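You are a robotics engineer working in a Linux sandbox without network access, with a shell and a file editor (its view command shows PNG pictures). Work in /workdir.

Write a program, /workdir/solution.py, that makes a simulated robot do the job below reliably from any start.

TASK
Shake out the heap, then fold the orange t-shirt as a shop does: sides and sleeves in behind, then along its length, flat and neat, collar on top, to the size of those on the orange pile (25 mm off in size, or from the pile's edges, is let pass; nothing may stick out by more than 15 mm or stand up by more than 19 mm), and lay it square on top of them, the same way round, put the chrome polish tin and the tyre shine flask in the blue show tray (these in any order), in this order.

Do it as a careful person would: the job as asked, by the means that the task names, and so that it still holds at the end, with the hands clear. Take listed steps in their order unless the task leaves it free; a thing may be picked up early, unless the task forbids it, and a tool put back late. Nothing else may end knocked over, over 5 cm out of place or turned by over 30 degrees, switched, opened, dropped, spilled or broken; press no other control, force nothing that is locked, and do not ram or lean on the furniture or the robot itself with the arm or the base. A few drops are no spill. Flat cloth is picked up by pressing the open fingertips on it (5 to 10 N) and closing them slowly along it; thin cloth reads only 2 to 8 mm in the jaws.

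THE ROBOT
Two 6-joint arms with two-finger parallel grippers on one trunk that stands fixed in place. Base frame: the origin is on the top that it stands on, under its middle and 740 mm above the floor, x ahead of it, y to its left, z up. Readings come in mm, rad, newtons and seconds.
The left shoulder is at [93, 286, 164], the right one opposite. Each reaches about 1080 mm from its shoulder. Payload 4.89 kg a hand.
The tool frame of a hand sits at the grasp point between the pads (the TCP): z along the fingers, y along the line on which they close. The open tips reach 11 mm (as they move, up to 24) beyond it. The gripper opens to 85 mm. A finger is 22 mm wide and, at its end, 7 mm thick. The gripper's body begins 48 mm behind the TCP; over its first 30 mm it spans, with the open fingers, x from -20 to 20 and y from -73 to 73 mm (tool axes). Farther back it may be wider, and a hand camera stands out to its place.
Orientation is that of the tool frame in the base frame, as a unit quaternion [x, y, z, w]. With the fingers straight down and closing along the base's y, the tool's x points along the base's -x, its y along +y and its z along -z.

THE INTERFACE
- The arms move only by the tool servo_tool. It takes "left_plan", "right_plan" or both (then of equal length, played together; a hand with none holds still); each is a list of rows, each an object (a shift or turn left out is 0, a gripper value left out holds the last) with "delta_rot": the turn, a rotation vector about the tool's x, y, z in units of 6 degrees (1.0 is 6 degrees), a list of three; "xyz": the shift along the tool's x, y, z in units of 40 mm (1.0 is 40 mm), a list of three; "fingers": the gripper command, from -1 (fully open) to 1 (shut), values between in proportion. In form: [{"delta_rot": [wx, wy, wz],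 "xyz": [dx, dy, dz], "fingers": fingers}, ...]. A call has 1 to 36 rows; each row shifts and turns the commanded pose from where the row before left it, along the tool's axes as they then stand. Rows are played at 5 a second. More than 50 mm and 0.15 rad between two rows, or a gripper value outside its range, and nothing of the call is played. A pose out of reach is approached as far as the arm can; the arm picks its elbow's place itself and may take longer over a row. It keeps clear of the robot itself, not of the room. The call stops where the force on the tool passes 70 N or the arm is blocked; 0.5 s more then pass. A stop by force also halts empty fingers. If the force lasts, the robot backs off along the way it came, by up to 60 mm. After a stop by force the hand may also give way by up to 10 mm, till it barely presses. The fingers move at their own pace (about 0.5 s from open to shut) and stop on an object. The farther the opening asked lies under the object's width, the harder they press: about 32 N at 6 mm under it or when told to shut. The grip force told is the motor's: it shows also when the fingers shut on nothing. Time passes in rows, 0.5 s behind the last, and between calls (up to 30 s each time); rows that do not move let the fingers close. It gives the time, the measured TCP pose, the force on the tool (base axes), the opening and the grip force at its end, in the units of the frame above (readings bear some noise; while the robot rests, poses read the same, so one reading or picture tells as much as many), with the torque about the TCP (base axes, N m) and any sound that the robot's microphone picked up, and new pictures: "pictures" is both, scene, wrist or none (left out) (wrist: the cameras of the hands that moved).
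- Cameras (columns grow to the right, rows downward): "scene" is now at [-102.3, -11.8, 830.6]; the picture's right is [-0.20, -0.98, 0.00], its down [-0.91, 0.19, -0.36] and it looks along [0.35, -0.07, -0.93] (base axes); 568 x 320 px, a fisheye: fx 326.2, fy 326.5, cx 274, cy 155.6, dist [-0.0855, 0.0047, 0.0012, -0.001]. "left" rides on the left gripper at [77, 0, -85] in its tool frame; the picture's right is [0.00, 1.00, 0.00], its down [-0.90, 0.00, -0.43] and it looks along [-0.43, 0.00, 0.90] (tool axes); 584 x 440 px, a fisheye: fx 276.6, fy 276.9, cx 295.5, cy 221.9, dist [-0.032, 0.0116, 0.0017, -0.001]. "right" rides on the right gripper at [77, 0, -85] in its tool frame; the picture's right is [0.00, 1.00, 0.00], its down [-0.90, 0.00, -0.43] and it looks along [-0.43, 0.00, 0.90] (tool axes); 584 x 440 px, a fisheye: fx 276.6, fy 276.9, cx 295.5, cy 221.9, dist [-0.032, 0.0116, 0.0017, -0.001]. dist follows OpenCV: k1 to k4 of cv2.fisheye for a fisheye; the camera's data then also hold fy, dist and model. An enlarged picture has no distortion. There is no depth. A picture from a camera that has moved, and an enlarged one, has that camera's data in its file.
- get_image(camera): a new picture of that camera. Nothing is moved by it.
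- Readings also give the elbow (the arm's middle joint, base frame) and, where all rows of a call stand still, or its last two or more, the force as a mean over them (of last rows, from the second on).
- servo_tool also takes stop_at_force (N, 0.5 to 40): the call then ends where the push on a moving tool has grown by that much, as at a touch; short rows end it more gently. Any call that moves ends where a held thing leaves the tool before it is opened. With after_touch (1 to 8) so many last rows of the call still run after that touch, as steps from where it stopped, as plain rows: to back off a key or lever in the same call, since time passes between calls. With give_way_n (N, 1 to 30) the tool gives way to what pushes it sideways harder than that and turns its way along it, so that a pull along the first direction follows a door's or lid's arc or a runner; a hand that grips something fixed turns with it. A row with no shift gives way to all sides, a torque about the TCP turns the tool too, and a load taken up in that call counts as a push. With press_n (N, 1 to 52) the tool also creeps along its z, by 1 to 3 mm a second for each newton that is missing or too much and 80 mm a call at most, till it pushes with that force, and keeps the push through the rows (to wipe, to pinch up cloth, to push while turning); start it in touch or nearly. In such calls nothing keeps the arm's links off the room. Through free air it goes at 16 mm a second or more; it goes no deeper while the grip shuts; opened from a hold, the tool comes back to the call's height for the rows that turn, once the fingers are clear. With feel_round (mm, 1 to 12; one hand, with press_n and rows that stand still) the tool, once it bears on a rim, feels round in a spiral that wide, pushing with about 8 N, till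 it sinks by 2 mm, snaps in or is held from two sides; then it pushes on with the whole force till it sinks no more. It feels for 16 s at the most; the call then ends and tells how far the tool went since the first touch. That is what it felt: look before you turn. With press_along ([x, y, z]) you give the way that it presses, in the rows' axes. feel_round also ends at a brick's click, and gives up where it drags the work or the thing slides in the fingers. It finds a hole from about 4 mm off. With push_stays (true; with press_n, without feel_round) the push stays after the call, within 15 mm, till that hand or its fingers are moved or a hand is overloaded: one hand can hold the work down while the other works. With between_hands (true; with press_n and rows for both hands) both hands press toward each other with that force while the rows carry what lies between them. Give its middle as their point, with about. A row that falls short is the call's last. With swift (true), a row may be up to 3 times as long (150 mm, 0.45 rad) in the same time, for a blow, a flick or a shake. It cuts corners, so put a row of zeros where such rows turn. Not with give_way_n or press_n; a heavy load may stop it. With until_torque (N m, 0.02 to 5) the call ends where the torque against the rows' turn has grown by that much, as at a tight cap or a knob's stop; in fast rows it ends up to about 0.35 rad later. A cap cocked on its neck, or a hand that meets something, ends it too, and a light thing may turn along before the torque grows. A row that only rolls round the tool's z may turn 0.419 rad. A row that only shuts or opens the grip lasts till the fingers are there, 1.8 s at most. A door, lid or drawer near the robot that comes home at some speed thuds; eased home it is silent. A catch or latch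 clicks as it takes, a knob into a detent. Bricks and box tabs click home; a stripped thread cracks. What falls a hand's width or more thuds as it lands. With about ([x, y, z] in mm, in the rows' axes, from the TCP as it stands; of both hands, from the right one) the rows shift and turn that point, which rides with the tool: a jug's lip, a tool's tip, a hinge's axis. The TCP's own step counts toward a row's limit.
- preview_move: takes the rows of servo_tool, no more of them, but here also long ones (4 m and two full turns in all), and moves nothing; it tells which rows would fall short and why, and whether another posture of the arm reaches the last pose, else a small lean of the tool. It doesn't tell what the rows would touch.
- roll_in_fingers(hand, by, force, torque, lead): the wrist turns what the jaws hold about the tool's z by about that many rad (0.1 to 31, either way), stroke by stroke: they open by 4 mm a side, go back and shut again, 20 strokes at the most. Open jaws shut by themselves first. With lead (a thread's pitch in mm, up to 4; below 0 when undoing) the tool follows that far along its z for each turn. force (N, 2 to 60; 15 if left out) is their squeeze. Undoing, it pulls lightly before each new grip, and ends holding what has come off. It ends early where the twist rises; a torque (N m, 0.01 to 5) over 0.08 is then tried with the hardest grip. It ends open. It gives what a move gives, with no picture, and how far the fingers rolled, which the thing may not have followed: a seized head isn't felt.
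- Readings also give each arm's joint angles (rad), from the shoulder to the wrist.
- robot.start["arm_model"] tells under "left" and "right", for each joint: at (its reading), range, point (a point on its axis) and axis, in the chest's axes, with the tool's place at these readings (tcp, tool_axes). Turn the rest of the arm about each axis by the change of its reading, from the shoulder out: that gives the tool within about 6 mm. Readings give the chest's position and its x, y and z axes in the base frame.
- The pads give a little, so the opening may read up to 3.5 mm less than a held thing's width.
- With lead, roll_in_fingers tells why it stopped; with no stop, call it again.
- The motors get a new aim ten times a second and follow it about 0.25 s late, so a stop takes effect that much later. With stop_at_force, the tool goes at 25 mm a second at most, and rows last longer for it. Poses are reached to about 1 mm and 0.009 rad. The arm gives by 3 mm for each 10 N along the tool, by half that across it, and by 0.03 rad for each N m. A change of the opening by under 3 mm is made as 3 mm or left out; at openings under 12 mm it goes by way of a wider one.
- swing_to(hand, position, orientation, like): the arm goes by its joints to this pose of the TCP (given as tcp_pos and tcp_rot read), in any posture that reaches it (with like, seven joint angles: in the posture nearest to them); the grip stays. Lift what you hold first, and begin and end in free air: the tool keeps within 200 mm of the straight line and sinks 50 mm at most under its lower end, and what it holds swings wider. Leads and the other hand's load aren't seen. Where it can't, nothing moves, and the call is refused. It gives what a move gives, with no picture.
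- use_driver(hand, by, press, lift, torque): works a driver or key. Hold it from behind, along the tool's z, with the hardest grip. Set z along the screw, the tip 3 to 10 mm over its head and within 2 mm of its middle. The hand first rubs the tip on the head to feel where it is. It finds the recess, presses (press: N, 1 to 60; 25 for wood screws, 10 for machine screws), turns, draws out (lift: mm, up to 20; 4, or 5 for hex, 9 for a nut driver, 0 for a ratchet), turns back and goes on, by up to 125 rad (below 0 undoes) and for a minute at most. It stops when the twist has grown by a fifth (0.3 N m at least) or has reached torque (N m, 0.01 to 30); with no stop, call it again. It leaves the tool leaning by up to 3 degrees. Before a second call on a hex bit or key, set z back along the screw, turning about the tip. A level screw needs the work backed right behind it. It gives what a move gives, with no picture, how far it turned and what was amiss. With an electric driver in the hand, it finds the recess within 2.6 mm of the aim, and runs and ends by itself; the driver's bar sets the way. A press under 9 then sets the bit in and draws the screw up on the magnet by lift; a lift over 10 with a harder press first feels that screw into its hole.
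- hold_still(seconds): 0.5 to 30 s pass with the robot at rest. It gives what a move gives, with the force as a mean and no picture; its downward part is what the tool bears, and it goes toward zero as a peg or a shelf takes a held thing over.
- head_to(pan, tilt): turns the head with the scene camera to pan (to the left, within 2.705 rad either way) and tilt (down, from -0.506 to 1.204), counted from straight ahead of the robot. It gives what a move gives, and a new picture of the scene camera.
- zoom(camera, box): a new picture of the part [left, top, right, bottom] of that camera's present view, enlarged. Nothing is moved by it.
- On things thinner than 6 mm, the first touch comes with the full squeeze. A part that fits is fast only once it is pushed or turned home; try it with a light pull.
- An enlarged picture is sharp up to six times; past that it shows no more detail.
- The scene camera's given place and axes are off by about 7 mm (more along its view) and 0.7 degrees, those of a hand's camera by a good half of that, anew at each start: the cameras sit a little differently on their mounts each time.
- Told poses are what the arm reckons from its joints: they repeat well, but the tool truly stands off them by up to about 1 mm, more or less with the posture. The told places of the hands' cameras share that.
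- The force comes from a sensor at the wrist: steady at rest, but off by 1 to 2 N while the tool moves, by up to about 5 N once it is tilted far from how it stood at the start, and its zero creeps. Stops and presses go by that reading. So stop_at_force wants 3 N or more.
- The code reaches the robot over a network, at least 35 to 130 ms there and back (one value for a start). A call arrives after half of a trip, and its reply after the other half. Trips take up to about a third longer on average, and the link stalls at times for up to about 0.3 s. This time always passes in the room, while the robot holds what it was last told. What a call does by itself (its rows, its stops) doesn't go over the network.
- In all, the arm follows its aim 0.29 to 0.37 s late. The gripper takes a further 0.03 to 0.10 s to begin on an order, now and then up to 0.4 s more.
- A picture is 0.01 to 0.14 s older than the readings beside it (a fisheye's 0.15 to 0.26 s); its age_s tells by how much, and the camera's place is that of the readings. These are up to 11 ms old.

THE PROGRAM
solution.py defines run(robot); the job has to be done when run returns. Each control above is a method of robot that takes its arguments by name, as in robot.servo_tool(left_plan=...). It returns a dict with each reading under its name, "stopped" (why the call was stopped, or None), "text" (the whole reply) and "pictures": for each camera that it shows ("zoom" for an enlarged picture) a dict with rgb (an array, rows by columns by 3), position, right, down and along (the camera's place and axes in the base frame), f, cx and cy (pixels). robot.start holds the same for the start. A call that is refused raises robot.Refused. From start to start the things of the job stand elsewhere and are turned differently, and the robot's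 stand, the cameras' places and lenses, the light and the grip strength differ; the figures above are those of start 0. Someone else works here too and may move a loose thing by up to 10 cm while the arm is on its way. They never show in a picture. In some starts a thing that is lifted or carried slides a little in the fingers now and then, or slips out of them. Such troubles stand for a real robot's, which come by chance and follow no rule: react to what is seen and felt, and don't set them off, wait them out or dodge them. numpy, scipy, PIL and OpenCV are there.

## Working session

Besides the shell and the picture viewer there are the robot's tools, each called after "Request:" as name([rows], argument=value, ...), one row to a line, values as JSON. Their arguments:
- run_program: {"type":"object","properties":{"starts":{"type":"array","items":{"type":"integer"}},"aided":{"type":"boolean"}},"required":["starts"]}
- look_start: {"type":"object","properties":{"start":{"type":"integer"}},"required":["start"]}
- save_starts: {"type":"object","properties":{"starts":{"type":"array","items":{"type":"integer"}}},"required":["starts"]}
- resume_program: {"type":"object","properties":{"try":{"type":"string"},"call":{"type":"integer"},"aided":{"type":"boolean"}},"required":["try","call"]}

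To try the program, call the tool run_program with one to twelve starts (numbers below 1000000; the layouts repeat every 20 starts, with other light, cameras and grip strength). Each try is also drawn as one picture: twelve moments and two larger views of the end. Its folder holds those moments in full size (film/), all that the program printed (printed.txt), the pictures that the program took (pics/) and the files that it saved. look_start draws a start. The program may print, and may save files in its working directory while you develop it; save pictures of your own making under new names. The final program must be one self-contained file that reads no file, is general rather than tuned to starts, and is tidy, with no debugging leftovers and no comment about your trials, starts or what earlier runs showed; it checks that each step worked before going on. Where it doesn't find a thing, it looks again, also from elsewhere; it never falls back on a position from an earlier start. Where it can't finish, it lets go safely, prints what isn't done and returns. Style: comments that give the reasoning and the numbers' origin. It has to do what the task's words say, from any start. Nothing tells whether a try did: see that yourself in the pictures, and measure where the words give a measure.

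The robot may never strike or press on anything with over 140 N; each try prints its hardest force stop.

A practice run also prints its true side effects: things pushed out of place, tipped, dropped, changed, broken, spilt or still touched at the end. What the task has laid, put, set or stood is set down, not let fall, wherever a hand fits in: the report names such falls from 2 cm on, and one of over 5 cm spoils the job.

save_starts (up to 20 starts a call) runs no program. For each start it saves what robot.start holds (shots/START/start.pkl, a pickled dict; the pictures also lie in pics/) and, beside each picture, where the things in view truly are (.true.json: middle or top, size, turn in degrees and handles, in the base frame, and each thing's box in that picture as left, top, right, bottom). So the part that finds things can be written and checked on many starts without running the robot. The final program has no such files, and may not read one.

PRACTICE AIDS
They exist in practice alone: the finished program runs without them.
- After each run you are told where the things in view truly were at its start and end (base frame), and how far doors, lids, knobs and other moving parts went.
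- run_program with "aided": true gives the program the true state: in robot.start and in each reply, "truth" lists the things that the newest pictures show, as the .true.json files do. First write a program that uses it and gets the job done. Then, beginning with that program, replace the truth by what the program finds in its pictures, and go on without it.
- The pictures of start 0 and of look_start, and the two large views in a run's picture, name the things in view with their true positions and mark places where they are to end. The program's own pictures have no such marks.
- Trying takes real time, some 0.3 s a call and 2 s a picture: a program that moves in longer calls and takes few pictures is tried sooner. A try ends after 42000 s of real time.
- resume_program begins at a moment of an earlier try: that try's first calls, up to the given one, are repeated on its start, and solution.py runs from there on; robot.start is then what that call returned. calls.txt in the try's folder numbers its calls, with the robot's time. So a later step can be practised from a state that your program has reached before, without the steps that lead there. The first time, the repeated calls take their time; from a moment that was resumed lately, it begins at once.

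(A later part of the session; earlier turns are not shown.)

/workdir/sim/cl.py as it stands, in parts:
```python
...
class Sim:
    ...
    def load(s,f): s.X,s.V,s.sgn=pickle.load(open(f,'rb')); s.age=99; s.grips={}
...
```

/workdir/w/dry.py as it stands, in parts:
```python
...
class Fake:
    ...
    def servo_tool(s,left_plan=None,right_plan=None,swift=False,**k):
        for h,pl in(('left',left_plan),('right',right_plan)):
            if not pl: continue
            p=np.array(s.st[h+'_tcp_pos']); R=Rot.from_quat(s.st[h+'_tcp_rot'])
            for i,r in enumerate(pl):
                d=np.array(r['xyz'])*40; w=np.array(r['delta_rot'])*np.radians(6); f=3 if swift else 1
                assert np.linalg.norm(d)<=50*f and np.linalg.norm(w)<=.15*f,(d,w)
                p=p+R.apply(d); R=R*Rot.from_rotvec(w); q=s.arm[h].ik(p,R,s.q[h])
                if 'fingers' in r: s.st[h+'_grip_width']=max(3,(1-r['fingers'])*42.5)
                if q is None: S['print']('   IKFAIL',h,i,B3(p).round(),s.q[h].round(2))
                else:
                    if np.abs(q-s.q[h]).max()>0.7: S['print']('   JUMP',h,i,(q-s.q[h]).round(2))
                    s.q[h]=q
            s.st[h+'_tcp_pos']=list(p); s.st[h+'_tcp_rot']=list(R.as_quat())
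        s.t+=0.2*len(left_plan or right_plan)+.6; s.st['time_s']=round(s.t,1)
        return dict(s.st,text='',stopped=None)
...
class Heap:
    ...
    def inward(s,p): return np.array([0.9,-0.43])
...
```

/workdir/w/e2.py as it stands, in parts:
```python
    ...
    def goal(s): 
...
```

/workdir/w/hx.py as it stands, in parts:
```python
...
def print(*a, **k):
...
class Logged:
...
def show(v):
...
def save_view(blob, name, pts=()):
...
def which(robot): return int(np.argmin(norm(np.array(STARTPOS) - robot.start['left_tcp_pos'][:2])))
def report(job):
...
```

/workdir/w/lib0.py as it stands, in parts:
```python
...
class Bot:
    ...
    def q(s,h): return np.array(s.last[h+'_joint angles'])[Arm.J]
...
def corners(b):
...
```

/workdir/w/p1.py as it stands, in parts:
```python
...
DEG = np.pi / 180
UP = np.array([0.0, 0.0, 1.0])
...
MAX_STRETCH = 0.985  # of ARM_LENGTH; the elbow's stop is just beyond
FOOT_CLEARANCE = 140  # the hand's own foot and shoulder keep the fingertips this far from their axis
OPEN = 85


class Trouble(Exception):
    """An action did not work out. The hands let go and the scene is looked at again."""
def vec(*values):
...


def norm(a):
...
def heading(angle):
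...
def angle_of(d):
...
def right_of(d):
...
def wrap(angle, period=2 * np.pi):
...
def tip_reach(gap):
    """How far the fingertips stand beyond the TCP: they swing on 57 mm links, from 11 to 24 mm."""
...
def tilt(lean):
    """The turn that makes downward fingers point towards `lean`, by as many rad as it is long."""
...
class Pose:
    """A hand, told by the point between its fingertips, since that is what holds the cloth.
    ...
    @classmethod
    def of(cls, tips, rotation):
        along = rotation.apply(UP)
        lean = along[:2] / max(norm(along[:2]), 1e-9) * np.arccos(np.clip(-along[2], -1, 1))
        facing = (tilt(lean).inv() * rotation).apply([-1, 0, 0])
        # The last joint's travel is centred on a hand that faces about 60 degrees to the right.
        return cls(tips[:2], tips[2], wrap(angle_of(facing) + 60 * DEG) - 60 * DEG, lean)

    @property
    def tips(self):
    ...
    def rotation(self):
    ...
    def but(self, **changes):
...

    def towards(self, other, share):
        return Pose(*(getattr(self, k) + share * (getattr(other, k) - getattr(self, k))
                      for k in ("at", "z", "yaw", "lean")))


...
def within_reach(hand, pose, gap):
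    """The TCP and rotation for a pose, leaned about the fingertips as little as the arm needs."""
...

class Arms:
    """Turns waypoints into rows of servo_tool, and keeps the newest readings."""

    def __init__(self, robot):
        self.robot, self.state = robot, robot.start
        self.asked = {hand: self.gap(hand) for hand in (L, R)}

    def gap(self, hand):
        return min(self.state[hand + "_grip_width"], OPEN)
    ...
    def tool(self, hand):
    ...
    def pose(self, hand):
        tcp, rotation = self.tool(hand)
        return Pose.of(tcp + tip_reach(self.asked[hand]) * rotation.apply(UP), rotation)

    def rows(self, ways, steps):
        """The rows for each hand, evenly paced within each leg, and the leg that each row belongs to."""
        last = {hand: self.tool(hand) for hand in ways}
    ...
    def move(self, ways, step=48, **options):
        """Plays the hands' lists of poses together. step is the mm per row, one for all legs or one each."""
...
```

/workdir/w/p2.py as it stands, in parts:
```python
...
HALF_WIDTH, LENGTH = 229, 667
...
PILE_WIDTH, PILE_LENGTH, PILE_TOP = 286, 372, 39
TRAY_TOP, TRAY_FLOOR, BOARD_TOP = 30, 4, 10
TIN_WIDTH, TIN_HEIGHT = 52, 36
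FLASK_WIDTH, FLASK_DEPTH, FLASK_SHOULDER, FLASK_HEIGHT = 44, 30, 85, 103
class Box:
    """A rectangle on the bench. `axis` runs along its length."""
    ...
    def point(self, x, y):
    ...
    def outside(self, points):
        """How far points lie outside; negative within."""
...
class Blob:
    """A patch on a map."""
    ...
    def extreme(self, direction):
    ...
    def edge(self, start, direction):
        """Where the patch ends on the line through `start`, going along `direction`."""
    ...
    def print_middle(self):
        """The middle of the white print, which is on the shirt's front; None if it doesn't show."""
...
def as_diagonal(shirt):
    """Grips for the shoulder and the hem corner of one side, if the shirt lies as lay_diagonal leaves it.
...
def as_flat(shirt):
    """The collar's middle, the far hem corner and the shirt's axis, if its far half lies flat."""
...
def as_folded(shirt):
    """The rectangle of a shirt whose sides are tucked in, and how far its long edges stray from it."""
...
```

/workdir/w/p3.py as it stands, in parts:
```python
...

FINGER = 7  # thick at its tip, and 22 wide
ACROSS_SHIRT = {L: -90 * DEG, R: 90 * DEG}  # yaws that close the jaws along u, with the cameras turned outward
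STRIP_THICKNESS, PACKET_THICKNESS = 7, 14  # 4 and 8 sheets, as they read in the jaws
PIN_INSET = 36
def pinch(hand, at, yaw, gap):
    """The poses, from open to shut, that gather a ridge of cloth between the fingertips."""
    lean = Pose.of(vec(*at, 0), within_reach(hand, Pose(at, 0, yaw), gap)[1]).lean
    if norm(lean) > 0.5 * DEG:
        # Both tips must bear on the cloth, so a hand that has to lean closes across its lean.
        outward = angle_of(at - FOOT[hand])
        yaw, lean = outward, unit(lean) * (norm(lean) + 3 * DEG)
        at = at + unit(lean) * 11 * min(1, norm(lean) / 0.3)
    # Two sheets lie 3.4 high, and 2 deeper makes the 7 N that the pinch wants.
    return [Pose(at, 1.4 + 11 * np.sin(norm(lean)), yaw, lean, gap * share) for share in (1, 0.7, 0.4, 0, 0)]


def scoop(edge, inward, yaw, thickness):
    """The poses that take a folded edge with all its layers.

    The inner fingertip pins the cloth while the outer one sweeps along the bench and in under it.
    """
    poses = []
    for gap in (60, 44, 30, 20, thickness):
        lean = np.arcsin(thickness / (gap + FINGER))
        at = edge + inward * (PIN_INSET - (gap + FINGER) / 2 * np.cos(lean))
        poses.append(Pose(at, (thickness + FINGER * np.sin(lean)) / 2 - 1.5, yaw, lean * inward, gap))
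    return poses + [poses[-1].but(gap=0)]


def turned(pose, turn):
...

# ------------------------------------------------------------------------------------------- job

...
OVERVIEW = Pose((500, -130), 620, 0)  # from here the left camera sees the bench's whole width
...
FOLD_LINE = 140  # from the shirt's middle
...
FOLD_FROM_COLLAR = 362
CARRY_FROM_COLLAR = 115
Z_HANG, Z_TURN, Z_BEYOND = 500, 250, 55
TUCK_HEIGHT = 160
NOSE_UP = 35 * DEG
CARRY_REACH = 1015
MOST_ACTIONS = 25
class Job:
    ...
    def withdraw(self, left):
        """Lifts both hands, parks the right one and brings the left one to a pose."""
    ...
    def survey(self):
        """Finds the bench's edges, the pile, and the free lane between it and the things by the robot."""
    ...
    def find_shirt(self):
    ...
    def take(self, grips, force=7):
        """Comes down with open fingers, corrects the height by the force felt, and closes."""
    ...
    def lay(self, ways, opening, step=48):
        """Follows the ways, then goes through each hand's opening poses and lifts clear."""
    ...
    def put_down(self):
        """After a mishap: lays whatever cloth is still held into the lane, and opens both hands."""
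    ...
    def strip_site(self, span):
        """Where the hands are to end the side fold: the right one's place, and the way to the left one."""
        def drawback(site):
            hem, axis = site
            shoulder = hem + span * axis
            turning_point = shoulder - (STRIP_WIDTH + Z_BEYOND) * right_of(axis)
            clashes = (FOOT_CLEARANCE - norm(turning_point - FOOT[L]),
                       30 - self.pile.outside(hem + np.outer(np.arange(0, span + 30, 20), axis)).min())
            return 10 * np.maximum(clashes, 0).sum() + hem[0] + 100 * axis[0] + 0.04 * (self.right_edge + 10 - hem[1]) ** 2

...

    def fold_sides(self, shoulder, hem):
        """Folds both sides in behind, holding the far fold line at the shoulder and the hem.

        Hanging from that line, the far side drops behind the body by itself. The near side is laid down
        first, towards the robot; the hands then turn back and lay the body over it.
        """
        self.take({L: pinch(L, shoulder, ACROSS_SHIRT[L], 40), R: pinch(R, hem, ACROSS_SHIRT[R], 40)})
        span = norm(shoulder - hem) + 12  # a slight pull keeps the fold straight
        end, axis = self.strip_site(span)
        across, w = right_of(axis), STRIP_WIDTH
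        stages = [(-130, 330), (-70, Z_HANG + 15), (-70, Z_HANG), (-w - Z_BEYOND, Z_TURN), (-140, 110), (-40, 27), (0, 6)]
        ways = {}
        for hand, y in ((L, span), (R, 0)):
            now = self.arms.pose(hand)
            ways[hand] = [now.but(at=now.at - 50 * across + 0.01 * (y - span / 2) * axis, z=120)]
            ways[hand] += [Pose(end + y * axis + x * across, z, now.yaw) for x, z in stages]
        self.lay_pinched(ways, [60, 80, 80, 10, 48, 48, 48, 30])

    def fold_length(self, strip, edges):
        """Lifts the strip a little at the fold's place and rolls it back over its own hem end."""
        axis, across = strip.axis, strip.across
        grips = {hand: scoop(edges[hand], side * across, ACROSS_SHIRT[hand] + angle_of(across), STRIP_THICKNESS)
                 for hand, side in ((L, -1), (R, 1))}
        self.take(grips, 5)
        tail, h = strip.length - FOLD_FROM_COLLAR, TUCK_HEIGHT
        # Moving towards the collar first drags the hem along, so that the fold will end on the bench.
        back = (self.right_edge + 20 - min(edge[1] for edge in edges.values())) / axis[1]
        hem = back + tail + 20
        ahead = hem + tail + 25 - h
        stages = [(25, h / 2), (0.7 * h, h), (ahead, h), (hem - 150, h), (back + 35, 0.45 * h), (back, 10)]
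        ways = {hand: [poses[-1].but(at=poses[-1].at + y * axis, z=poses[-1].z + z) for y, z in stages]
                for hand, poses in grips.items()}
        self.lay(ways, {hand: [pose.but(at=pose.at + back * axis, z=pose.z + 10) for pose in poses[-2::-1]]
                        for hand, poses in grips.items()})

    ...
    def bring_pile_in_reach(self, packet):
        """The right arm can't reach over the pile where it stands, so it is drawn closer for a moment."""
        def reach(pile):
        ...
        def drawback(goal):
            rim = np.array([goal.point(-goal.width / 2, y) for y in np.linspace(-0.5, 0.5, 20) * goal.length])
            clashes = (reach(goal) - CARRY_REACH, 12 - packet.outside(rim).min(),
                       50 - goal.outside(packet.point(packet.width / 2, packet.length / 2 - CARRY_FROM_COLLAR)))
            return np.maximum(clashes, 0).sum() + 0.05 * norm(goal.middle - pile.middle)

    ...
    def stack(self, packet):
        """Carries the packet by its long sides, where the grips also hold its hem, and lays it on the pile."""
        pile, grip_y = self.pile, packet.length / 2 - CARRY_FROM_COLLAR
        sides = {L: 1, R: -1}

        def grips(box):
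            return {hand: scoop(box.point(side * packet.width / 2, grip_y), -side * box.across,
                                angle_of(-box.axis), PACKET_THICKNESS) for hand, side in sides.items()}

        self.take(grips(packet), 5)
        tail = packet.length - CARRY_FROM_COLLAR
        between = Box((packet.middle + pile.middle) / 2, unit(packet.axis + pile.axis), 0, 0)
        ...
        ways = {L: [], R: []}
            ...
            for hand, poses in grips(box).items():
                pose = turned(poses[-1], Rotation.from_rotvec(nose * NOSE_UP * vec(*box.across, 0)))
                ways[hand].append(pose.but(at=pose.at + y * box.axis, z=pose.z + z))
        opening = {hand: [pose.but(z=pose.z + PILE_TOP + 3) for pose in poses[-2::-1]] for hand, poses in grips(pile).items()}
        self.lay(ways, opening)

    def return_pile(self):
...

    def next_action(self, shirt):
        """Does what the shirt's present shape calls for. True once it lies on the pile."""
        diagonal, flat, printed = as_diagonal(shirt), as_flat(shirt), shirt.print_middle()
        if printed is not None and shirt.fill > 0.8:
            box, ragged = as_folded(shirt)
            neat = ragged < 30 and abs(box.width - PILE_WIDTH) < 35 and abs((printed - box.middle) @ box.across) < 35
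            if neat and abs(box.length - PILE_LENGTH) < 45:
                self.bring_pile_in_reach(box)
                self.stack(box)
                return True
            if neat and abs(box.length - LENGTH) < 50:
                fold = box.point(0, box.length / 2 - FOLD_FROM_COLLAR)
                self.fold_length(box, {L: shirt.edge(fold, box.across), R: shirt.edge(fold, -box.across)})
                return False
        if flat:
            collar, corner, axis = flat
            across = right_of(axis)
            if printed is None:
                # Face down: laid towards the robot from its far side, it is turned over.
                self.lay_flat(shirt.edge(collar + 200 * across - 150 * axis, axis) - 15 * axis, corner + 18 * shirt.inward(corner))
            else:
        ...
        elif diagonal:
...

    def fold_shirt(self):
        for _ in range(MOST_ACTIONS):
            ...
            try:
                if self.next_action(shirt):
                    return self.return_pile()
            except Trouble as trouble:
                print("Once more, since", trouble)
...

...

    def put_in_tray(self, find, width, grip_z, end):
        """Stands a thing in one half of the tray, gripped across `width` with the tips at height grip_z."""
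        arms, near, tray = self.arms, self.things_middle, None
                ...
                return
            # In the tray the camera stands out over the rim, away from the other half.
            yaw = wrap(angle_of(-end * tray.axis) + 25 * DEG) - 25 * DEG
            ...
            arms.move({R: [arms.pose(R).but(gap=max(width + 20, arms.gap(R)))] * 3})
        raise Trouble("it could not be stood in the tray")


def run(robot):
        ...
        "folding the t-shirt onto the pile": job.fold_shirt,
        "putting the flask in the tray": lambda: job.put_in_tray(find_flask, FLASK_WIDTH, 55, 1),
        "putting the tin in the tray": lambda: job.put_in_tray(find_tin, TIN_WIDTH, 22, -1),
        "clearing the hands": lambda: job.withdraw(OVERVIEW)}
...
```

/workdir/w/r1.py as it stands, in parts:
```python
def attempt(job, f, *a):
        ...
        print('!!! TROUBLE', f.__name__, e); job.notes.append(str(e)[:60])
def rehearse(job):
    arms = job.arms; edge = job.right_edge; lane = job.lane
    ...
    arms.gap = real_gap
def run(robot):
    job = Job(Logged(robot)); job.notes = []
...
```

```bash
cd /workdir; python3 - <<'E'
import re
p=open('w/p1.py').read()
p=p.replace('''    def of(cls, tips, rotation):
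        along = rotation.apply(UP)
        lean = along[:2] / max(norm(along[:2]), 1e-9) * np.arccos(np.clip(-along[2], -1, 1))
        facing = (tilt(lean).inv() * rotation).apply([-1, 0, 0])
        # The last joint's travel is centred on a hand that faces about 60 degrees to the right.
        return cls(tips[:2], tips[2], wrap(angle_of(facing) + 60 * DEG) - 60 * DEG, lean)
''','''    def of(cls, tips, rotation, near_yaw=0):
        along = rotation.apply(UP)
        lean = along[:2] / max(norm(along[:2]), 1e-9) * np.arccos(np.clip(-along[2], -1, 1))
        facing = (tilt(lean).inv() * rotation).apply([-1, 0, 0])
        return cls(tips[:2], tips[2], near_yaw + wrap(angle_of(facing) - near_yaw), lean)
''')
p=p.replace('''    def towards(self, other, share):''','''    def turned(self, rotvec):
        """Turned about the fingertips."""
        return Pose.of(self.tips, Rotation.from_rotvec(rotvec) * self.rotation, self.yaw).but(gap=self.gap)

    def towards(self, other, share):''')
p=p.replace('''        tcp, rotation = self.tool(hand)
        return Pose.of(tcp + tip_reach(self.asked[hand]) * rotation.apply(UP), rotation)
''','''        tcp, rotation = self.tool(hand)
        joints = self.state[hand + "_joint angles"]
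        # The first and last joint tell on which turn the yaw is, so that no move winds the wrist up.
        return Pose.of(tcp + tip_reach(self.asked[hand]) * rotation.apply(UP), rotation, joints[0] - joints[-1] - 45 * DEG)
''')
p=p.replace('''class Arms:''','''def resting(hand, pose, height):
    """The pose raised or lowered till the lowest corner of its fingertips is at that height."""
    rise_x, rise_y, _ = np.abs(within_reach(hand, pose.but(z=height + 10), pose.gap)[1].as_matrix()[2])
    return pose.but(z=height + FINGER_WIDTH / 2 * rise_x + (pose.gap / 2 + FINGER) * rise_y)


class Arms:''')
p=p.replace('''FOOT_CLEARANCE = 140  # the hand's own foot and shoulder keep the fingertips this far from their axis
OPEN = 85
''','''# An arm's own foot and shoulder keep its fingertips this far from their axis: on the bench, and above them.
FOOT_CLEARANCE, SHOULDER_CLEARANCE = 140, 105
OPEN, FINGER, FINGER_WIDTH = 85, 7, 22
''')
open('w/p1.py','w').write(p)

p=open('w/p3.py').read()
p=p.replace('FINGER = 7  # thick at its tip, and 22 wide\n','')
p=p.replace('''    return [Pose(at, 1.4 + 11 * np.sin(norm(lean)), yaw, lean, gap * share) for share in (1, 0.7, 0.4, 0, 0)]''',
'''    return [resting(hand, Pose(at, 0, yaw, lean, gap * share), 1.4) for share in (1, 0.7, 0.4, 0, 0)]''')
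a=p.index('def scoop('); b=p.index('# ------------------------------------------------------------------------------------------- job')
p=p[:a]+'''def scoop(hand, edge, inward, yaw, thickness, floor=0):
    """The poses that take a folded edge with all its layers.

    The inner fingertip pins the cloth while the outer one sweeps along the floor and in under it.
    """
    poses = []
    for gap in (60, 44, 30, 20, thickness):
        # Leaning further, the wrist would come down to the height of the flask.
        lean = min(np.arcsin(thickness / (gap + FINGER)), 27 * DEG)
        at = edge + inward * (PIN_INSET - (gap + FINGER) / 2 * np.cos(lean))
        poses.append(resting(hand, Pose(at, 0, yaw, lean * inward, gap), floor - 1.5))
    return poses + [poses[-1].but(gap=0)]


'''+p[b:]
p=p.replace('clashes = (FOOT_CLEARANCE - norm(turning_point','clashes = (SHOULDER_CLEARANCE - norm(turning_point')
p=p.replace("scoop(edges[hand], side * across,","scoop(hand, edges[hand], side * across,")
p=p.replace('''        stages = [(25, h / 2), (0.7 * h, h), (ahead, h), (hem - 150, h), (back + 35, 0.45 * h), (back, 10)]
        ways = {hand: [poses[-1].but(at=poses[-1].at + y * axis, z=poses[-1].z + z) for y, z in stages]
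                for hand, poses in grips.items()}
''','''        stages = [  # how far towards the collar, how high, and the lean that keeps the two arms apart there
            (25, h / 2, 1.2), (0.7 * h, h, 1.7), (ahead, h, 1.9), (hem - 150, h, 1.5), (back + 35, 0.45 * h, 1.2), (back, 10, 1)]
        ways = {hand: [held.but(at=held.at + y * axis, z=held.z + z, lean=held.lean * more) for y, z, more in stages]
                for hand, (*_, held) in grips.items()}
''')
p=p.replace('''            clashes = (reach(goal) - CARRY_REACH, 12 - packet.outside(rim).min(),
                       50 - goal.outside(packet.point(packet.width / 2, packet.length / 2 - CARRY_FROM_COLLAR)))
''','''            grip_y = packet.length / 2 - CARRY_FROM_COLLAR
            clashes = (reach(goal) - CARRY_REACH, 12 - packet.outside(rim).min(),
                       70 - goal.outside(packet.point(packet.width / 2, grip_y)))
''')
p=p.replace('''        def grips(box):
            return {hand: scoop(box.point(side * packet.width / 2, grip_y), -side * box.across,
                                angle_of(-box.axis), PACKET_THICKNESS) for hand, side in sides.items()}
''','''        def grips(box, floor=0):
            return {hand: scoop(hand, box.point(side * packet.width / 2, grip_y), -side * box.across,
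                                angle_of(-box.axis), PACKET_THICKNESS, floor) for hand, side in sides.items()}
''')
p=p.replace('''                pose = turned(poses[-1], Rotation.from_rotvec(nose * NOSE_UP * vec(*box.across, 0)))
                ways[hand].append(pose.but(at=pose.at + y * box.axis, z=pose.z + z))
        opening = {hand: [pose.but(z=pose.z + PILE_TOP + 3) for pose in poses[-2::-1]] for hand, poses in grips(pile).items()}
        self.lay(ways, opening)
''','''                pose = poses[-1].turned(nose * NOSE_UP * vec(*box.across, 0))
                ways[hand].append(pose.but(at=pose.at + y * box.axis, z=pose.z + z))
        self.lay(ways, {hand: poses[-2::-1] for hand, poses in grips(pile, PILE_TOP + 3).items()})
''')
p=p.replace('CARRY_REACH = 1015','CARRY_REACH = 1050')
a=p.index('    def next_action('); b=p.index('    def fold_shirt(')
p=p[:a]+'''    def next_action(self, shirt):
        """The action that the shirt's present shape calls for, and its arguments."""
        diagonal, flat, printed = as_diagonal(shirt), as_flat(shirt), shirt.print_middle()
        if printed is not None and shirt.fill > 0.8:
            box, ragged = as_folded(shirt)
            neat = ragged < 30 and abs(box.width - PILE_WIDTH) < 35 and abs((printed - box.middle) @ box.across) < 35
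            if neat and abs(box.length - PILE_LENGTH) < 45:
                return self.stack, box
            if neat and abs(box.length - LENGTH) < 50:
                return self.fold_length, shirt, box
        if flat and printed is not None:
            return self.fold_sides, shirt, *flat
        if flat:
            # Face down: laid towards the robot from its far side, it is turned over.
            collar, corner, axis = flat
            shoulder = shirt.edge(collar + 200 * right_of(axis) - 150 * axis, axis) - 15 * axis
            return self.lay_flat, shoulder, corner + 18 * shirt.inward(corner)
        return (self.lay_flat, *diagonal) if diagonal else (self.shake_out, shirt)

'''+p[b:]
p=p.replace('''                if self.next_action(shirt):
                    return self.return_pile()
''','''                action, *arguments = self.next_action(shirt)
                action(*arguments)
                if action == self.stack:
                    return self.return_pile()
''')
p=p.replace('''    def fold_sides(self, shoulder, hem):''','''    def fold_sides(self, shirt, collar, corner, axis):''')
p=p.replace('''        self.take({L: pinch(L, shoulder, ACROSS_SHIRT[L], 40), R: pinch(R, hem, ACROSS_SHIRT[R], 40)})
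''','''        shoulder = shirt.edge(collar + FOLD_LINE * right_of(axis) - 150 * axis, axis) - 16 * axis
        hem = shirt.edge(corner + (FOLD_LINE - HALF_WIDTH) * right_of(axis) + 100 * axis, -axis) + 16 * axis
        self.take({L: pinch(L, shoulder, ACROSS_SHIRT[L], 40), R: pinch(R, hem, ACROSS_SHIRT[R], 40)})
''')
p=p.replace('''    def fold_length(self, strip, edges):''','''    def fold_length(self, shirt, strip):''')
p=p.replace('''        axis, across = strip.axis, strip.across
        grips =''','''        axis, across, fold = strip.axis, strip.across, strip.point(0, strip.length / 2 - FOLD_FROM_COLLAR)
        edges = {L: shirt.edge(fold, across), R: shirt.edge(fold, -across)}
        grips =''')
p=p.replace('''        pile, grip_y = self.pile, packet.length / 2 - CARRY_FROM_COLLAR
        sides =''','''        self.bring_pile_in_reach(packet)
        pile, grip_y = self.pile, packet.length / 2 - CARRY_FROM_COLLAR
        sides =''')
a=p.index("            # In the tray the camera stands out"); b=p.index('        raise Trouble("it could not be stood')
p=p[:a]+'''            # In the tray the jaws close across it, and the camera stands out away from the flask.
            yaw = grip_yaw = angle_of(tray.axis)
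            if find is find_flask:
                grip_yaw = wrap(angle_of(thing.across), np.pi)
                yaw = grip_yaw + wrap(yaw - grip_yaw, np.pi)
            grip = Pose(thing.middle, grip_z, grip_yaw, gap=OPEN)
            arms.move({R: [grip.but(z=170), grip.but(z=grip_z + 70)]})
            arms.move({R: [grip]}, 20, stop_at_force=5)
            if not arms.state["stopped"]:
                arms.move({R: [grip.but(gap=gap) for gap in (width + 10, width + 2, width - 5, width - 5)]})
            if abs(arms.gap(R) - width) < 4.5 and arms.state[R + "_gripper_force"] > 8:
                spot, clear = tray.point(0, 38 * end), grip_z - BOARD_TOP + clearance
                try:
                    arms.move({R: [Pose(thing.middle, clear, grip_yaw), Pose(spot, clear, yaw)]}, 30)
                except Trouble as trouble:
                    print("Once more, since", trouble)
                # Wherever the hand has got to, what it holds is set down by touch rather than let fall.
                near = arms.pose(R).at
                arms.move({R: [arms.pose(R).but(z=grip_z - 12)]}, 8, stop_at_force=4)
            arms.move({R: [arms.pose(R).but(gap=max(width + 20, arms.gap(R)))] * 3})
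'''+p[b:]
p=p.replace('''    def put_in_tray(self, find, width, grip_z, end):
        """Stands a thing in one half of the tray, gripped across `width` with the tips at height grip_z."""''',
'''    def put_in_tray(self, find, width, grip_z, clearance, end):
        """Stands a thing in one half of the tray, gripped across `width` with the tips at height grip_z.

        It is carried with its foot at the height `clearance`, no higher than it must, in case it slips.
        """''')
p=p.replace('job.put_in_tray(find_flask, FLASK_WIDTH, 55, 1)','job.put_in_tray(find_flask, FLASK_WIDTH, 55, BOARD_TOP + TIN_HEIGHT + 6, 1)')
p=p.replace('job.put_in_tray(find_tin, TIN_WIDTH, 22, -1)','job.put_in_tray(find_tin, TIN_WIDTH, 22, TRAY_TOP + 8, -1)')
open('w/p3.py','w').write(p)
E
python3 -c "
import pickle; s=pickle.load(open('/workdir/shots/0/start.pkl','rb')); print([k for k in s]); print(s['left_joint angles'] if 'left_joint angles' in s else None)"; python3 --version
```

```text
['stopped', 'text', 'time_s', 'left_tcp_pos', 'left_tcp_rot', 'left_contact_force', 'left_moment', 'left_grip_width', 'left_gripper_force', 'left_joint angles', 'left_elbow', 'right_tcp_pos', 'right_tcp_rot', 'right_contact_force', 'right_moment', 'right_grip_width', 'right_gripper_force', 'right_joint angles', 'right_elbow', 'chest position', 'chest axes', 'head pan, tilt', 'pictures', 'arm_model']
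[-0.241, -0.113, 0.0, 1.714, 1.599, 1.571, -0.246]
Python 3.13.15
```

```bash
cd /workdir; python3 - <<'E'
p=open('w/r1.py').read()
a=p.index('def rehearse'); b=p.index('def run(')
p=p[:a]+'''class Shape:
    edge = Blob.edge
    def __init__(s, box):
        c = box.corners(); s.outline = np.vstack([np.linspace(c[i], c[(i + 1) % 4], 400) for i in range(4)])
def rehearse(job, early=True):
    arms = job.arms; edge = job.right_edge; lane = job.lane
    real_gap = arms.gap; arms.gap = lambda h: max(real_gap(h), 3)
    job.withdraw(OVERVIEW)
    far = min(job.home.corners()[:, 0].min() + 15, 740); hem = min(edge + 15, -430)
    if early:
        attempt(job, job.shake_out, job.heap)
        if arms.asked[R] > 20:
            attempt(job, job.take, {R: pinch(R, vec(lane - 45, edge + 80), 77 * DEG, 60)}); attempt(job, job.lay_diagonal, 735)
        job.withdraw(OVERVIEW)
        attempt(job, job.lay_flat, vec(lane - 15, min(edge + 550, 70)), vec(lane - 110, edge + 50)); job.withdraw(OVERVIEW)
    body = Box(vec(far - 229, max(hem - 16, edge) + 311), vec(0, 1), 458, 622)
    attempt(job, job.fold_sides, Shape(body), body.point(0, 356), body.point(229, -311), body.axis); job.withdraw(OVERVIEW)
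    end, axis = job.strip_site(605)
    strip = Box(end - 137 * right_of(axis) + 317 * axis, axis, 275, 667); fold = strip.point(0, 333 - 362)
    attempt(job, job.fold_length, Shape(strip), strip)
    packet = Box(fold + (edge + 20 - fold[1] + 185) * axis, axis, 280, 370); print('packet', show(packet))
    attempt(job, job.stack, packet); 
    attempt(job, job.return_pile)
    arms.gap = real_gap
def rehearsal(job):
        job.heap = sh = job.find_shirt(); save_view(sh, 'heap')
        tip = sh.outline[np.argmax(norm(sh.outline - sh.middle))]; inward = sh.inward(tip)
        job.take({L: pinch(L, tip + 18 * inward, wrap(angle_of(inward) + 65 * DEG, np.pi) - 65 * DEG, 70)}, 6)
        p = job.arms.pose(L)
        job.arms.move({L: [p.but(z=300), Pose((640, -50), 780, 0), Pose((680, job.left_edge + 250), 780, 0), Pose((680, job.left_edge + 330), 500, 0), Pose((680, job.left_edge + 330), 100, 0), Pose((680, job.left_edge + 330), 100, 0, gap=85)]}, 140)
        rehearse(job, False); report(job)
        attempt(job, job.put_in_tray, find_flask, FLASK_WIDTH, 55, 52, 1); attempt(job, job.put_in_tray, find_tin, TIN_WIDTH, 22, 38, -1)
        job.withdraw(OVERVIEW)
'''
open('w/r1.py','w').write(p)
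p=open('w/dry.py').read()
p=p.replace("s.st[h+'_tcp_pos']=list(p);","s.st[h+'_joint angles']=list(s.q[h]); s.st[h+'_tcp_pos']=list(p);")
open('w/dry.py','w').write(p)
E
python3 w/dry.py 1 0 3 17 18 7; grep -E 'START|IKFAIL|JUMP|TROUBLE|strip_site|slide_pile|packet' /tmp/dry/log.txt | cut -c1-200; grep -n -A12 'class Arm' w/lib0.py | head -40
```

```text
START 1
!!! TROUBLE g no picture
   IKFAIL left 4 [ 580. -174.  290.] [-0.   0.   1.8  1.8  1.6 -3. ]
   IKFAIL left 5 [ 564. -165.  312.] [-0.   0.   1.8  1.8  1.6 -3. ]
   IKFAIL left 6 [ 548. -156.  334.] [-0.   0.   1.8  1.8  1.6 -3. ]
   IKFAIL left 7 [ 532. -148.  356.] [-0.   0.   1.8  1.8  1.6 -3. ]
   IKFAIL left 8 [ 516. -139.  378.] [-0.   0.   1.8  1.8  1.6 -3. ]
   IKFAIL left 9 [ 500. -130.  401.] [-0.   0.   1.8  1.8  1.6 -3. ]
   IKFAIL left 10 [ 500. -130.  516.] [-0.   0.   1.8  1.8  1.6 -3. ]
   IKFAIL left 11 [ 500. -130.  631.] [-0.   0.   1.8  1.8  1.6 -3. ]
   IKFAIL left 0 [497. -72. 512.] [-0.   0.   1.8  1.8  1.6 -3. ]
   JUMP left 1 [-0.1 -0.4  0.  -0.5  0.   3.1]
== strip_site (602.0) min 0.0
  -> strip_site ([ 615. -480.], [0. 1.])
== strip_site (605) min 0.0
  -> strip_site ([ 615. -480.], [0. 1.])
packet Box([ 478. -285.] 0.0deg 280x370)
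== slide_pile (Box([838.5 -16.6] 14.0deg 286x372)) min 0.0
== slide_pile (Box([921.   4.] 14.0deg 286x372)) min 0.0
START 0
!!! TROUBLE g no picture
   IKFAIL left 4 [ 559. -146.  290.] [-0.  -0.1  1.9  1.8  1.6 -3. ]
   IKFAIL left 5 [ 547. -143.  312.] [-0.  -0.1  1.9  1.8  1.6 -3. ]
   IKFAIL left 6 [ 535. -140.  334.] [-0.  -0.1  1.9  1.8  1.6 -3. ]
   IKFAIL left 7 [ 524. -137.  356.] [-0.  -0.1  1.9  1.8  1.6 -3. ]
   IKFAIL left 8 [ 512. -133.  378.] [-0.  -0.1  1.9  1.8  1.6 -3. ]
   IKFAIL left 9 [ 500. -130.  401.] [-0.  -0.1  1.9  1.8  1.6 -3. ]
   IKFAIL left 10 [ 500. -130.  516.] [-0.  -0.1  1.9  1.8  1.6 -3. ]
   IKFAIL left 11 [ 500. -130.  631.] [-0.  -0.1  1.9  1.8  1.6 -3. ]
   IKFAIL left 0 [485. -68. 512.] [-0.  -0.1  1.9  1.8  1.6 -3. ]
   JUMP left 1 [-0.1 -0.3 -0.1 -0.6  0.1  3.1]
== strip_site (602.0) min 0.0
  -> strip_site ([ 615. -440.], [0. 1.])
== strip_site (605) min 0.0
  -> strip_site ([ 615. -440.], [0. 1.])
packet Box([ 478. -235.] 0.0deg 280x370)
== slide_pile (Box([825.1  18.8] 10.2deg 286x372)) min 0.0
== slide_pile (Box([850.  21.] 0.0deg 286x372)) min 0.0
START 3
!!! TROUBLE g no picture
   IKFAIL left 3 [ 635. -116.  267.] [-0.2 -0.   1.9  1.8  1.6 -2.8]
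   IKFAIL left 4 [ 613. -119.  290.] [-0.2 -0.   1.9  1.8  1.6 -2.8]
   IKFAIL left 5 [ 590. -121.  312.] [-0.2 -0.   1.9  1.8  1.6 -2.8]
   IKFAIL left 6 [ 568. -123.  334.] [-0.2 -0.   1.9  1.8  1.6 -2.8]
   IKFAIL left 7 [ 545. -125.  356.] [-0.2 -0.   1.9  1.8  1.6 -2.8]
   IKFAIL left 8 [ 523. -128.  378.] [-0.2 -0.   1.9  1.8  1.6 -2.8]
   IKFAIL left 9 [ 500. -130.  401.] [-0.2 -0.   1.9  1.8  1.6 -2.8]
   IKFAIL left 10 [ 500. -130.  516.] [-0.2 -0.   1.9  1.8  1.6 -2.8]
   IKFAIL left 11 [ 500. -130.  631.] [-0.2 -0.   1.9  1.8  1.6 -2.8]
   JUMP left 0 [ 0.2 -0.1 -0.7 -0.8 -0.   3.2]
== strip_site (602.0) min 0.0
  -> strip_site ([ 687. -380.], [0.1 1. ])
   JUMP left 3 [ 0.3  0.  -0.1 -0.1  0.   0.7]
== strip_site (605) min 0.0
  -> strip_site ([ 687. -380.], [0.1 1. ])
packet Box([ 576.2 -183.9] -8.0deg 280x370)
== slide_pile (Box([881.6  61.5] 17.4deg 286x372)) min 0.0
== slide_pile (Box([867.3  57. ] 17.4deg 286x372)) min 0.0
   IKFAIL right 21 [ 801. -180.  336.] [0.6 1.3 0.2 2.6 0.7 1.6]
   IKFAIL right 22 [ 801. -179.  311.] [0.6 1.3 0.2 2.6 0.7 1.6]
   IKFAIL right 23 [ 793. -153.  284.] [0.6 1.3 0.2 2.6 0.7 1.6]
   IKFAIL right 24 [ 785. -126.  258.] [0.6 1.3 0.2 2.6 0.7 1.6]
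   IKFAIL right 25 [776. -96. 229.] [0.6 1.3 0.2 2.6 0.7 1.6]
   IKFAIL right 26 [768. -69. 203.] [0.6 1.3 0.2 2.6 0.7 1.6]
   IKFAIL right 31 [726.  72.  84.] [0.9 1.6 0.1 2.7 0.8 1.8]
== slide_pile (Box([941.  70.] -1.0deg 286x372)) min 0.0
START 17
!!! TROUBLE g no picture
   IKFAIL left 4 [ 555. -174.  290.] [ 0.  -0.   1.8  1.8  1.6 -3. ]
   IKFAIL left 5 [ 544. -165.  312.] [ 0.  -0.   1.8  1.8  1.6 -3. ]
   IKFAIL left 6 [ 533. -156.  334.] [ 0.  -0.   1.8  1.8  1.6 -3. ]
   IKFAIL left 7 [ 522. -148.  356.] [ 0.  -0.   1.8  1.8  1.6 -3. ]
   IKFAIL left 8 [ 511. -139.  378.] [ 0.  -0.   1.8  1.8  1.6 -3. ]
   IKFAIL left 9 [ 500. -130.  401.] [ 0.  -0.   1.8  1.8  1.6 -3. ]
   IKFAIL left 10 [ 500. -130.  516.] [ 0.  -0.   1.8  1.8  1.6 -3. ]
   IKFAIL left 11 [ 500. -130.  631.] [ 0.  -0.   1.8  1.8  1.6 -3. ]
   IKFAIL left 0 [483. -71. 512.] [ 0.  -0.   1.8  1.8  1.6 -3. ]
   JUMP left 1 [-0.1 -0.4 -0.  -0.6  0.1  3. ]
== strip_site (602.0) min 0.0
  -> strip_site ([ 615. -480.], [0. 1.])
== strip_site (605) min 0.0
  -> strip_site ([ 615. -480.], [0. 1.])
packet Box([ 478. -285.] 0.0deg 280x370)
START 18
!!! TROUBLE g no picture
   IKFAIL left 3 [ 612. -183.  267.] [-0.1  0.1  1.7  1.8  1.6 -2.6]
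   IKFAIL left 4 [ 593. -174.  290.] [-0.1  0.1  1.7  1.8  1.6 -2.6]
   IKFAIL left 5 [ 575. -165.  312.] [-0.1  0.1  1.7  1.8  1.6 -2.6]
   IKFAIL left 6 [ 556. -156.  334.] [-0.1  0.1  1.7  1.8  1.6 -2.6]
   IKFAIL left 7 [ 537. -148.  356.] [-0.1  0.1  1.7  1.8  1.6 -2.6]
   IKFAIL left 8 [ 519. -139.  378.] [-0.1  0.1  1.7  1.8  1.6 -2.6]
   IKFAIL left 9 [ 500. -130.  401.] [-0.1  0.1  1.7  1.8  1.6 -2.6]
   IKFAIL left 10 [ 500. -130.  516.] [-0.1  0.1  1.7  1.8  1.6 -2.6]
   IKFAIL left 11 [ 500. -130.  631.] [-0.1  0.1  1.7  1.8  1.6 -2.6]
   JUMP left 0 [-0.  -0.3 -0.4 -0.8  0.   3.1]
== strip_site (602.0) min 0.0
  -> strip_site ([ 677. -480.], [0. 1.])
== strip_site (605) min 0.0
  -> strip_site ([ 677. -480.], [0. 1.])
packet Box([ 540. -285.] 0.0deg 280x370)
== slide_pile (Box([743.9  48.6] -17.0deg 286x372)) min 0.0
== slide_pile (Box([916.  -4.] -17.0deg 286x372)) min 0.0
START 7
!!! TROUBLE g no picture
   IKFAIL left 3 [ 629. -183.  267.] [-0.1  0.1  1.7  1.8  1.6 -2.6]
   IKFAIL left 4 [ 607. -174.  290.] [-0.1  0.1  1.7  1.8  1.6 -2.6]
   IKFAIL left 5 [ 586. -165.  312.] [-0.1  0.1  1.7  1.8  1.6 -2.6]
   IKFAIL left 6 [ 564. -156.  334.] [-0.1  0.1  1.7  1.8  1.6 -2.6]
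   IKFAIL left 7 [ 543. -148.  356.] [-0.1  0.1  1.7  1.8  1.6 -2.6]
   IKFAIL left 8 [ 521. -139.  378.] [-0.1  0.1  1.7  1.8  1.6 -2.6]
   IKFAIL left 9 [ 500. -130.  401.] [-0.1  0.1  1.7  1.8  1.6 -2.6]
   IKFAIL left 10 [ 500. -130.  516.] [-0.1  0.1  1.7  1.8  1.6 -2.6]
   IKFAIL left 11 [ 500. -130.  631.] [-0.1  0.1  1.7  1.8  1.6 -2.6]
   JUMP left 0 [ 0.1 -0.3 -0.6 -0.8 -0.   3.1]
== strip_site (602.0) min 0.0
  -> strip_site ([ 660. -480.], [0. 1.])
== strip_site (605) min 0.0
  -> strip_site ([ 660. -480.], [0. 1.])
packet Box([ 523. -285.] 0.0deg 280x370)
== slide_pile (Box([838.5 -41.4] 15.2deg 286x372)) min 0.0
== slide_pile (Box([947. -23.] 4.0deg 286x372)) min 0.0
29:class Arm:
30-    J=[0,1,3,4,5,6]
31-    def __init__(s,m,chest):
32-        s.at=np.array(m['at'])[s.J]; s.rng=np.array(m['range'])[s.J]
33-        s.pt=np.array(m['point'])[s.J]+chest; s.ax=np.array([unit(m['axis'][j]) for j in s.J])
34-        s.tcp=np.array(m['tcp'])+chest; s.R=np.array(m['tool_axes']).T
35-    def fk(s,q):
36-        R=np.eye(3); t=np.zeros(3); pts=[]; axs=[]
37-        for p,a,d in zip(s.pt,s.ax,q-s.at):
38-            pts.append(R@p+t); axs.append(R@a)
39-            M=rotm(a,d); t=R@(p-M@p)+t; R=R@M
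40-        return R@s.tcp+t,R@s.R,np.array(pts),np.array(axs)
41-    def ik(s,p,R,q):
```

```bash
cd /workdir; python3 - <<'E'
p=open('w/p1.py').read()
p=p.replace('''        # The first and last joint tell on which turn the yaw is, so that no move winds the wrist up.
        return Pose.of(tcp + tip_reach(self.asked[hand]) * rotation.apply(UP), rotation, joints[0] - joints[-1] - 45 * DEG)
''','''        # The first and last joint tell on which turn the yaw is, so that no move winds the wrist up.
        rough_yaw = (joints[0] - joints[-1]) * (1 if hand == R else -1) - 45 * DEG
        return Pose.of(tcp + tip_reach(self.asked[hand]) * rotation.apply(UP), rotation, rough_yaw)
''')
open('w/p1.py','w').write(p)
E
python3 w/dry.py 1 0 3 17 18 7; grep -E 'START|IKFAIL|JUMP|TROUBLE|slide_pile|packet' /tmp/dry/log.txt | cut -c1-200
```

```text
START 1
!!! TROUBLE g no picture
packet Box([ 478. -285.] 0.0deg 280x370)
== slide_pile (Box([838.5 -16.6] 14.0deg 286x372)) min 0.0
== slide_pile (Box([921.   4.] 14.0deg 286x372)) min 0.0
START 0
!!! TROUBLE g no picture
packet Box([ 478. -235.] 0.0deg 280x370)
== slide_pile (Box([825.1  18.8] 10.2deg 286x372)) min 0.0
== slide_pile (Box([850.  21.] 0.0deg 286x372)) min 0.0
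START 3
!!! TROUBLE g no picture
   JUMP left 3 [ 0.3  0.  -0.1 -0.1  0.   0.7]
packet Box([ 576.2 -183.9] -8.0deg 280x370)
== slide_pile (Box([881.6  61.5] 17.4deg 286x372)) min 0.0
== slide_pile (Box([867.3  57. ] 17.4deg 286x372)) min 0.0
   IKFAIL right 21 [ 801. -180.  336.] [0.6 1.3 0.2 2.6 0.7 1.6]
   IKFAIL right 22 [ 801. -179.  311.] [0.6 1.3 0.2 2.6 0.7 1.6]
   IKFAIL right 23 [ 793. -153.  284.] [0.6 1.3 0.2 2.6 0.7 1.6]
   IKFAIL right 24 [ 785. -126.  258.] [0.6 1.3 0.2 2.6 0.7 1.6]
   IKFAIL right 25 [776. -96. 229.] [0.6 1.3 0.2 2.6 0.7 1.6]
   IKFAIL right 26 [768. -69. 203.] [0.6 1.3 0.2 2.6 0.7 1.6]
   IKFAIL right 31 [726.  72.  84.] [0.9 1.6 0.1 2.7 0.8 1.8]
== slide_pile (Box([941.  70.] -1.0deg 286x372)) min 0.0
START 17
!!! TROUBLE g no picture
packet Box([ 478. -285.] 0.0deg 280x370)
START 18
!!! TROUBLE g no picture
packet Box([ 540. -285.] 0.0deg 280x370)
== slide_pile (Box([743.9  48.6] -17.0deg 286x372)) min 0.0
== slide_pile (Box([916.  -4.] -17.0deg 286x372)) min 0.0
START 7
!!! TROUBLE g no picture
packet Box([ 523. -285.] 0.0deg 280x370)
== slide_pile (Box([838.5 -41.4] 15.2deg 286x372)) min 0.0
== slide_pile (Box([947. -23.] 4.0deg 286x372)) min 0.0
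```

```bash
cd /workdir; cat > w/r2.py <<'E'
CURRENT = ['']; SPLITS = {}; SNAP = [0]
def snap(robot, name):
    z = robot.zoom(camera='scene', box=[124, 0, 444, 320])['pictures']['zoom']; SNAP[0] += 1
    cv2.imwrite('s_%02d_%s.png' % (SNAP[0], name), z['rgb'][:, :, ::-1])
_move = Arms.move; _depth = [0]
def _split_move(self, ways, step=48, **o):
    count = max(map(len, ways.values())); steps = list(np.broadcast_to(step, count))
    cuts = SPLITS.get(CURRENT[0], []) if count >= 9 and not _depth[0] and len(ways) == 2 and self.asked[L] < 20 else []
    _depth[0] += 1
    try:
        for a, b in zip([0] + cuts, cuts + [count]):
            _move(self, {h: w[min(a, len(w) - 1):b] for h, w in ways.items()}, steps[a:b], **o)
            if b < count: snap(self.robot, '%s%d' % (CURRENT[0], b))
    finally: _depth[0] -= 1
Arms.move = _split_move
def named(n):
    f = getattr(Job, n)
    def g(self, *a):
        CURRENT[0] = n
        try: return f(self, *a)
        finally: CURRENT[0] = ''
    g.__name__ = n; setattr(Job, n, g)
for _n in 'shake_out lay_diagonal lay_flat fold_sides fold_length stack'.split(): named(_n)
def rough_flat(shirt):
    corner, axis = shirt.extreme(vec(1, -1)), vec(0, 1)
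    for _ in range(2):
        collar, misfit = shirt.collar(axis); diagonal = norm(collar - corner)
        axis = heading(angle_of(collar - corner) - np.arcsin(HALF_WIDTH / max(diagonal, 640)))
    print('rough_flat', collar, corner, angle_of(axis) / DEG - 90, 'misfit', misfit, 'diag', diagonal)
    return collar, corner, axis
def chain(job, minutes, last='', force=True):
    robot = job.robot
    for k in range(12):
        shirt = job.find_shirt(); save_view(shirt, '%02d_%s' % (k, last)); snap(robot, 'after_' + last)
        if time.time() - robot.t0 > minutes * 60: job.notes.append('TIME'); return
        try:
            action, *args = job.next_action(shirt); th = robot.T.get('orange t-shirt') or {}
            print('print', shirt.print_middle(), 'chosen', action.__name__)
            if shirt.fill > 0.7: print('as_folded', show(as_folded(shirt)))
            if force and last == 'lay_flat' and action.__name__ not in ('fold_sides', 'lay_flat') and th.get('lies_open', 0) > 0.6:
                action, args = job.fold_sides, (shirt, *rough_flat(shirt)); print('FORCED')
            if force and last == 'fold_sides' and action.__name__ != 'fold_length' and shirt.fill > 0.68 and shirt.box.length > 560 and shirt.box.width < 400:
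                action, args = job.fold_length, (shirt, as_folded(shirt)[0]); print('FORCED')
            if force and last == 'fold_length' and action.__name__ != 'stack' and shirt.fill > 0.68 and shirt.box.length < 480:
                action, args = job.stack, (as_folded(shirt)[0],); print('FORCED')
            last = action.__name__; job.notes.append(last); action(*args)
            if last == 'stack':
                snap(robot, 'stacked'); job.return_pile(); save_view(job.pile_seen, 'pile'); snap(robot, 'returned'); return True
        except Trouble as e:
            print('!!! TROUBLE', e); job.notes.append(str(e)[:50]); snap(robot, 'trouble'); job.put_down(); last = 'trouble'
def run(robot):
    job = Job(Logged(robot)); job.notes = []; n = which(robot); globals().update(VARIANTS.get(n, {})); print('layout', n, VARIANTS.get(n))
    try:
        job.robot.head_to(pan=0.48, tilt=0.76); job.survey(); report(job)
        if n in REHEARSE: SPLITS.clear(); rehearsal(job)
        elif chain(job, MINUTES):
            job.put_in_tray(find_flask, FLASK_WIDTH, 55, 52, 1); job.put_in_tray(find_tin, TIN_WIDTH, 22, 38, -1); job.withdraw(OVERVIEW)
        report(job)
    except Exception: print(traceback.format_exc()); job.notes.append('CRASH')
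    _print(job.notes)
E
cat > w/v9.py <<'E'
SPLITS.update({'lay_diagonal': [3], 'lay_flat': [3], 'fold_sides': [4, 5], 'fold_length': [3, 4], 'stack': [3, 5]})
REHEARSE = [3]; MINUTES = 62
VARIANTS = {6: dict(Z_BEYOND=35), 0: dict(Z_TURN=220, TUCK_HEIGHT=130), 17: dict(TUCK_HEIGHT=190), 11: dict(Z_HANG=470)}
E
cat w/p1.py w/p2.py w/p3.py w/hx.py w/r1.py w/r2.py w/v9.py > solution.py; python3 -m pyflakes solution.py 2>/dev/null | head; cd /tmp/dry && python3 -c "exec(open('/workdir/solution.py').read())" && echo ok; cd /workdir
```

```text
ok
```

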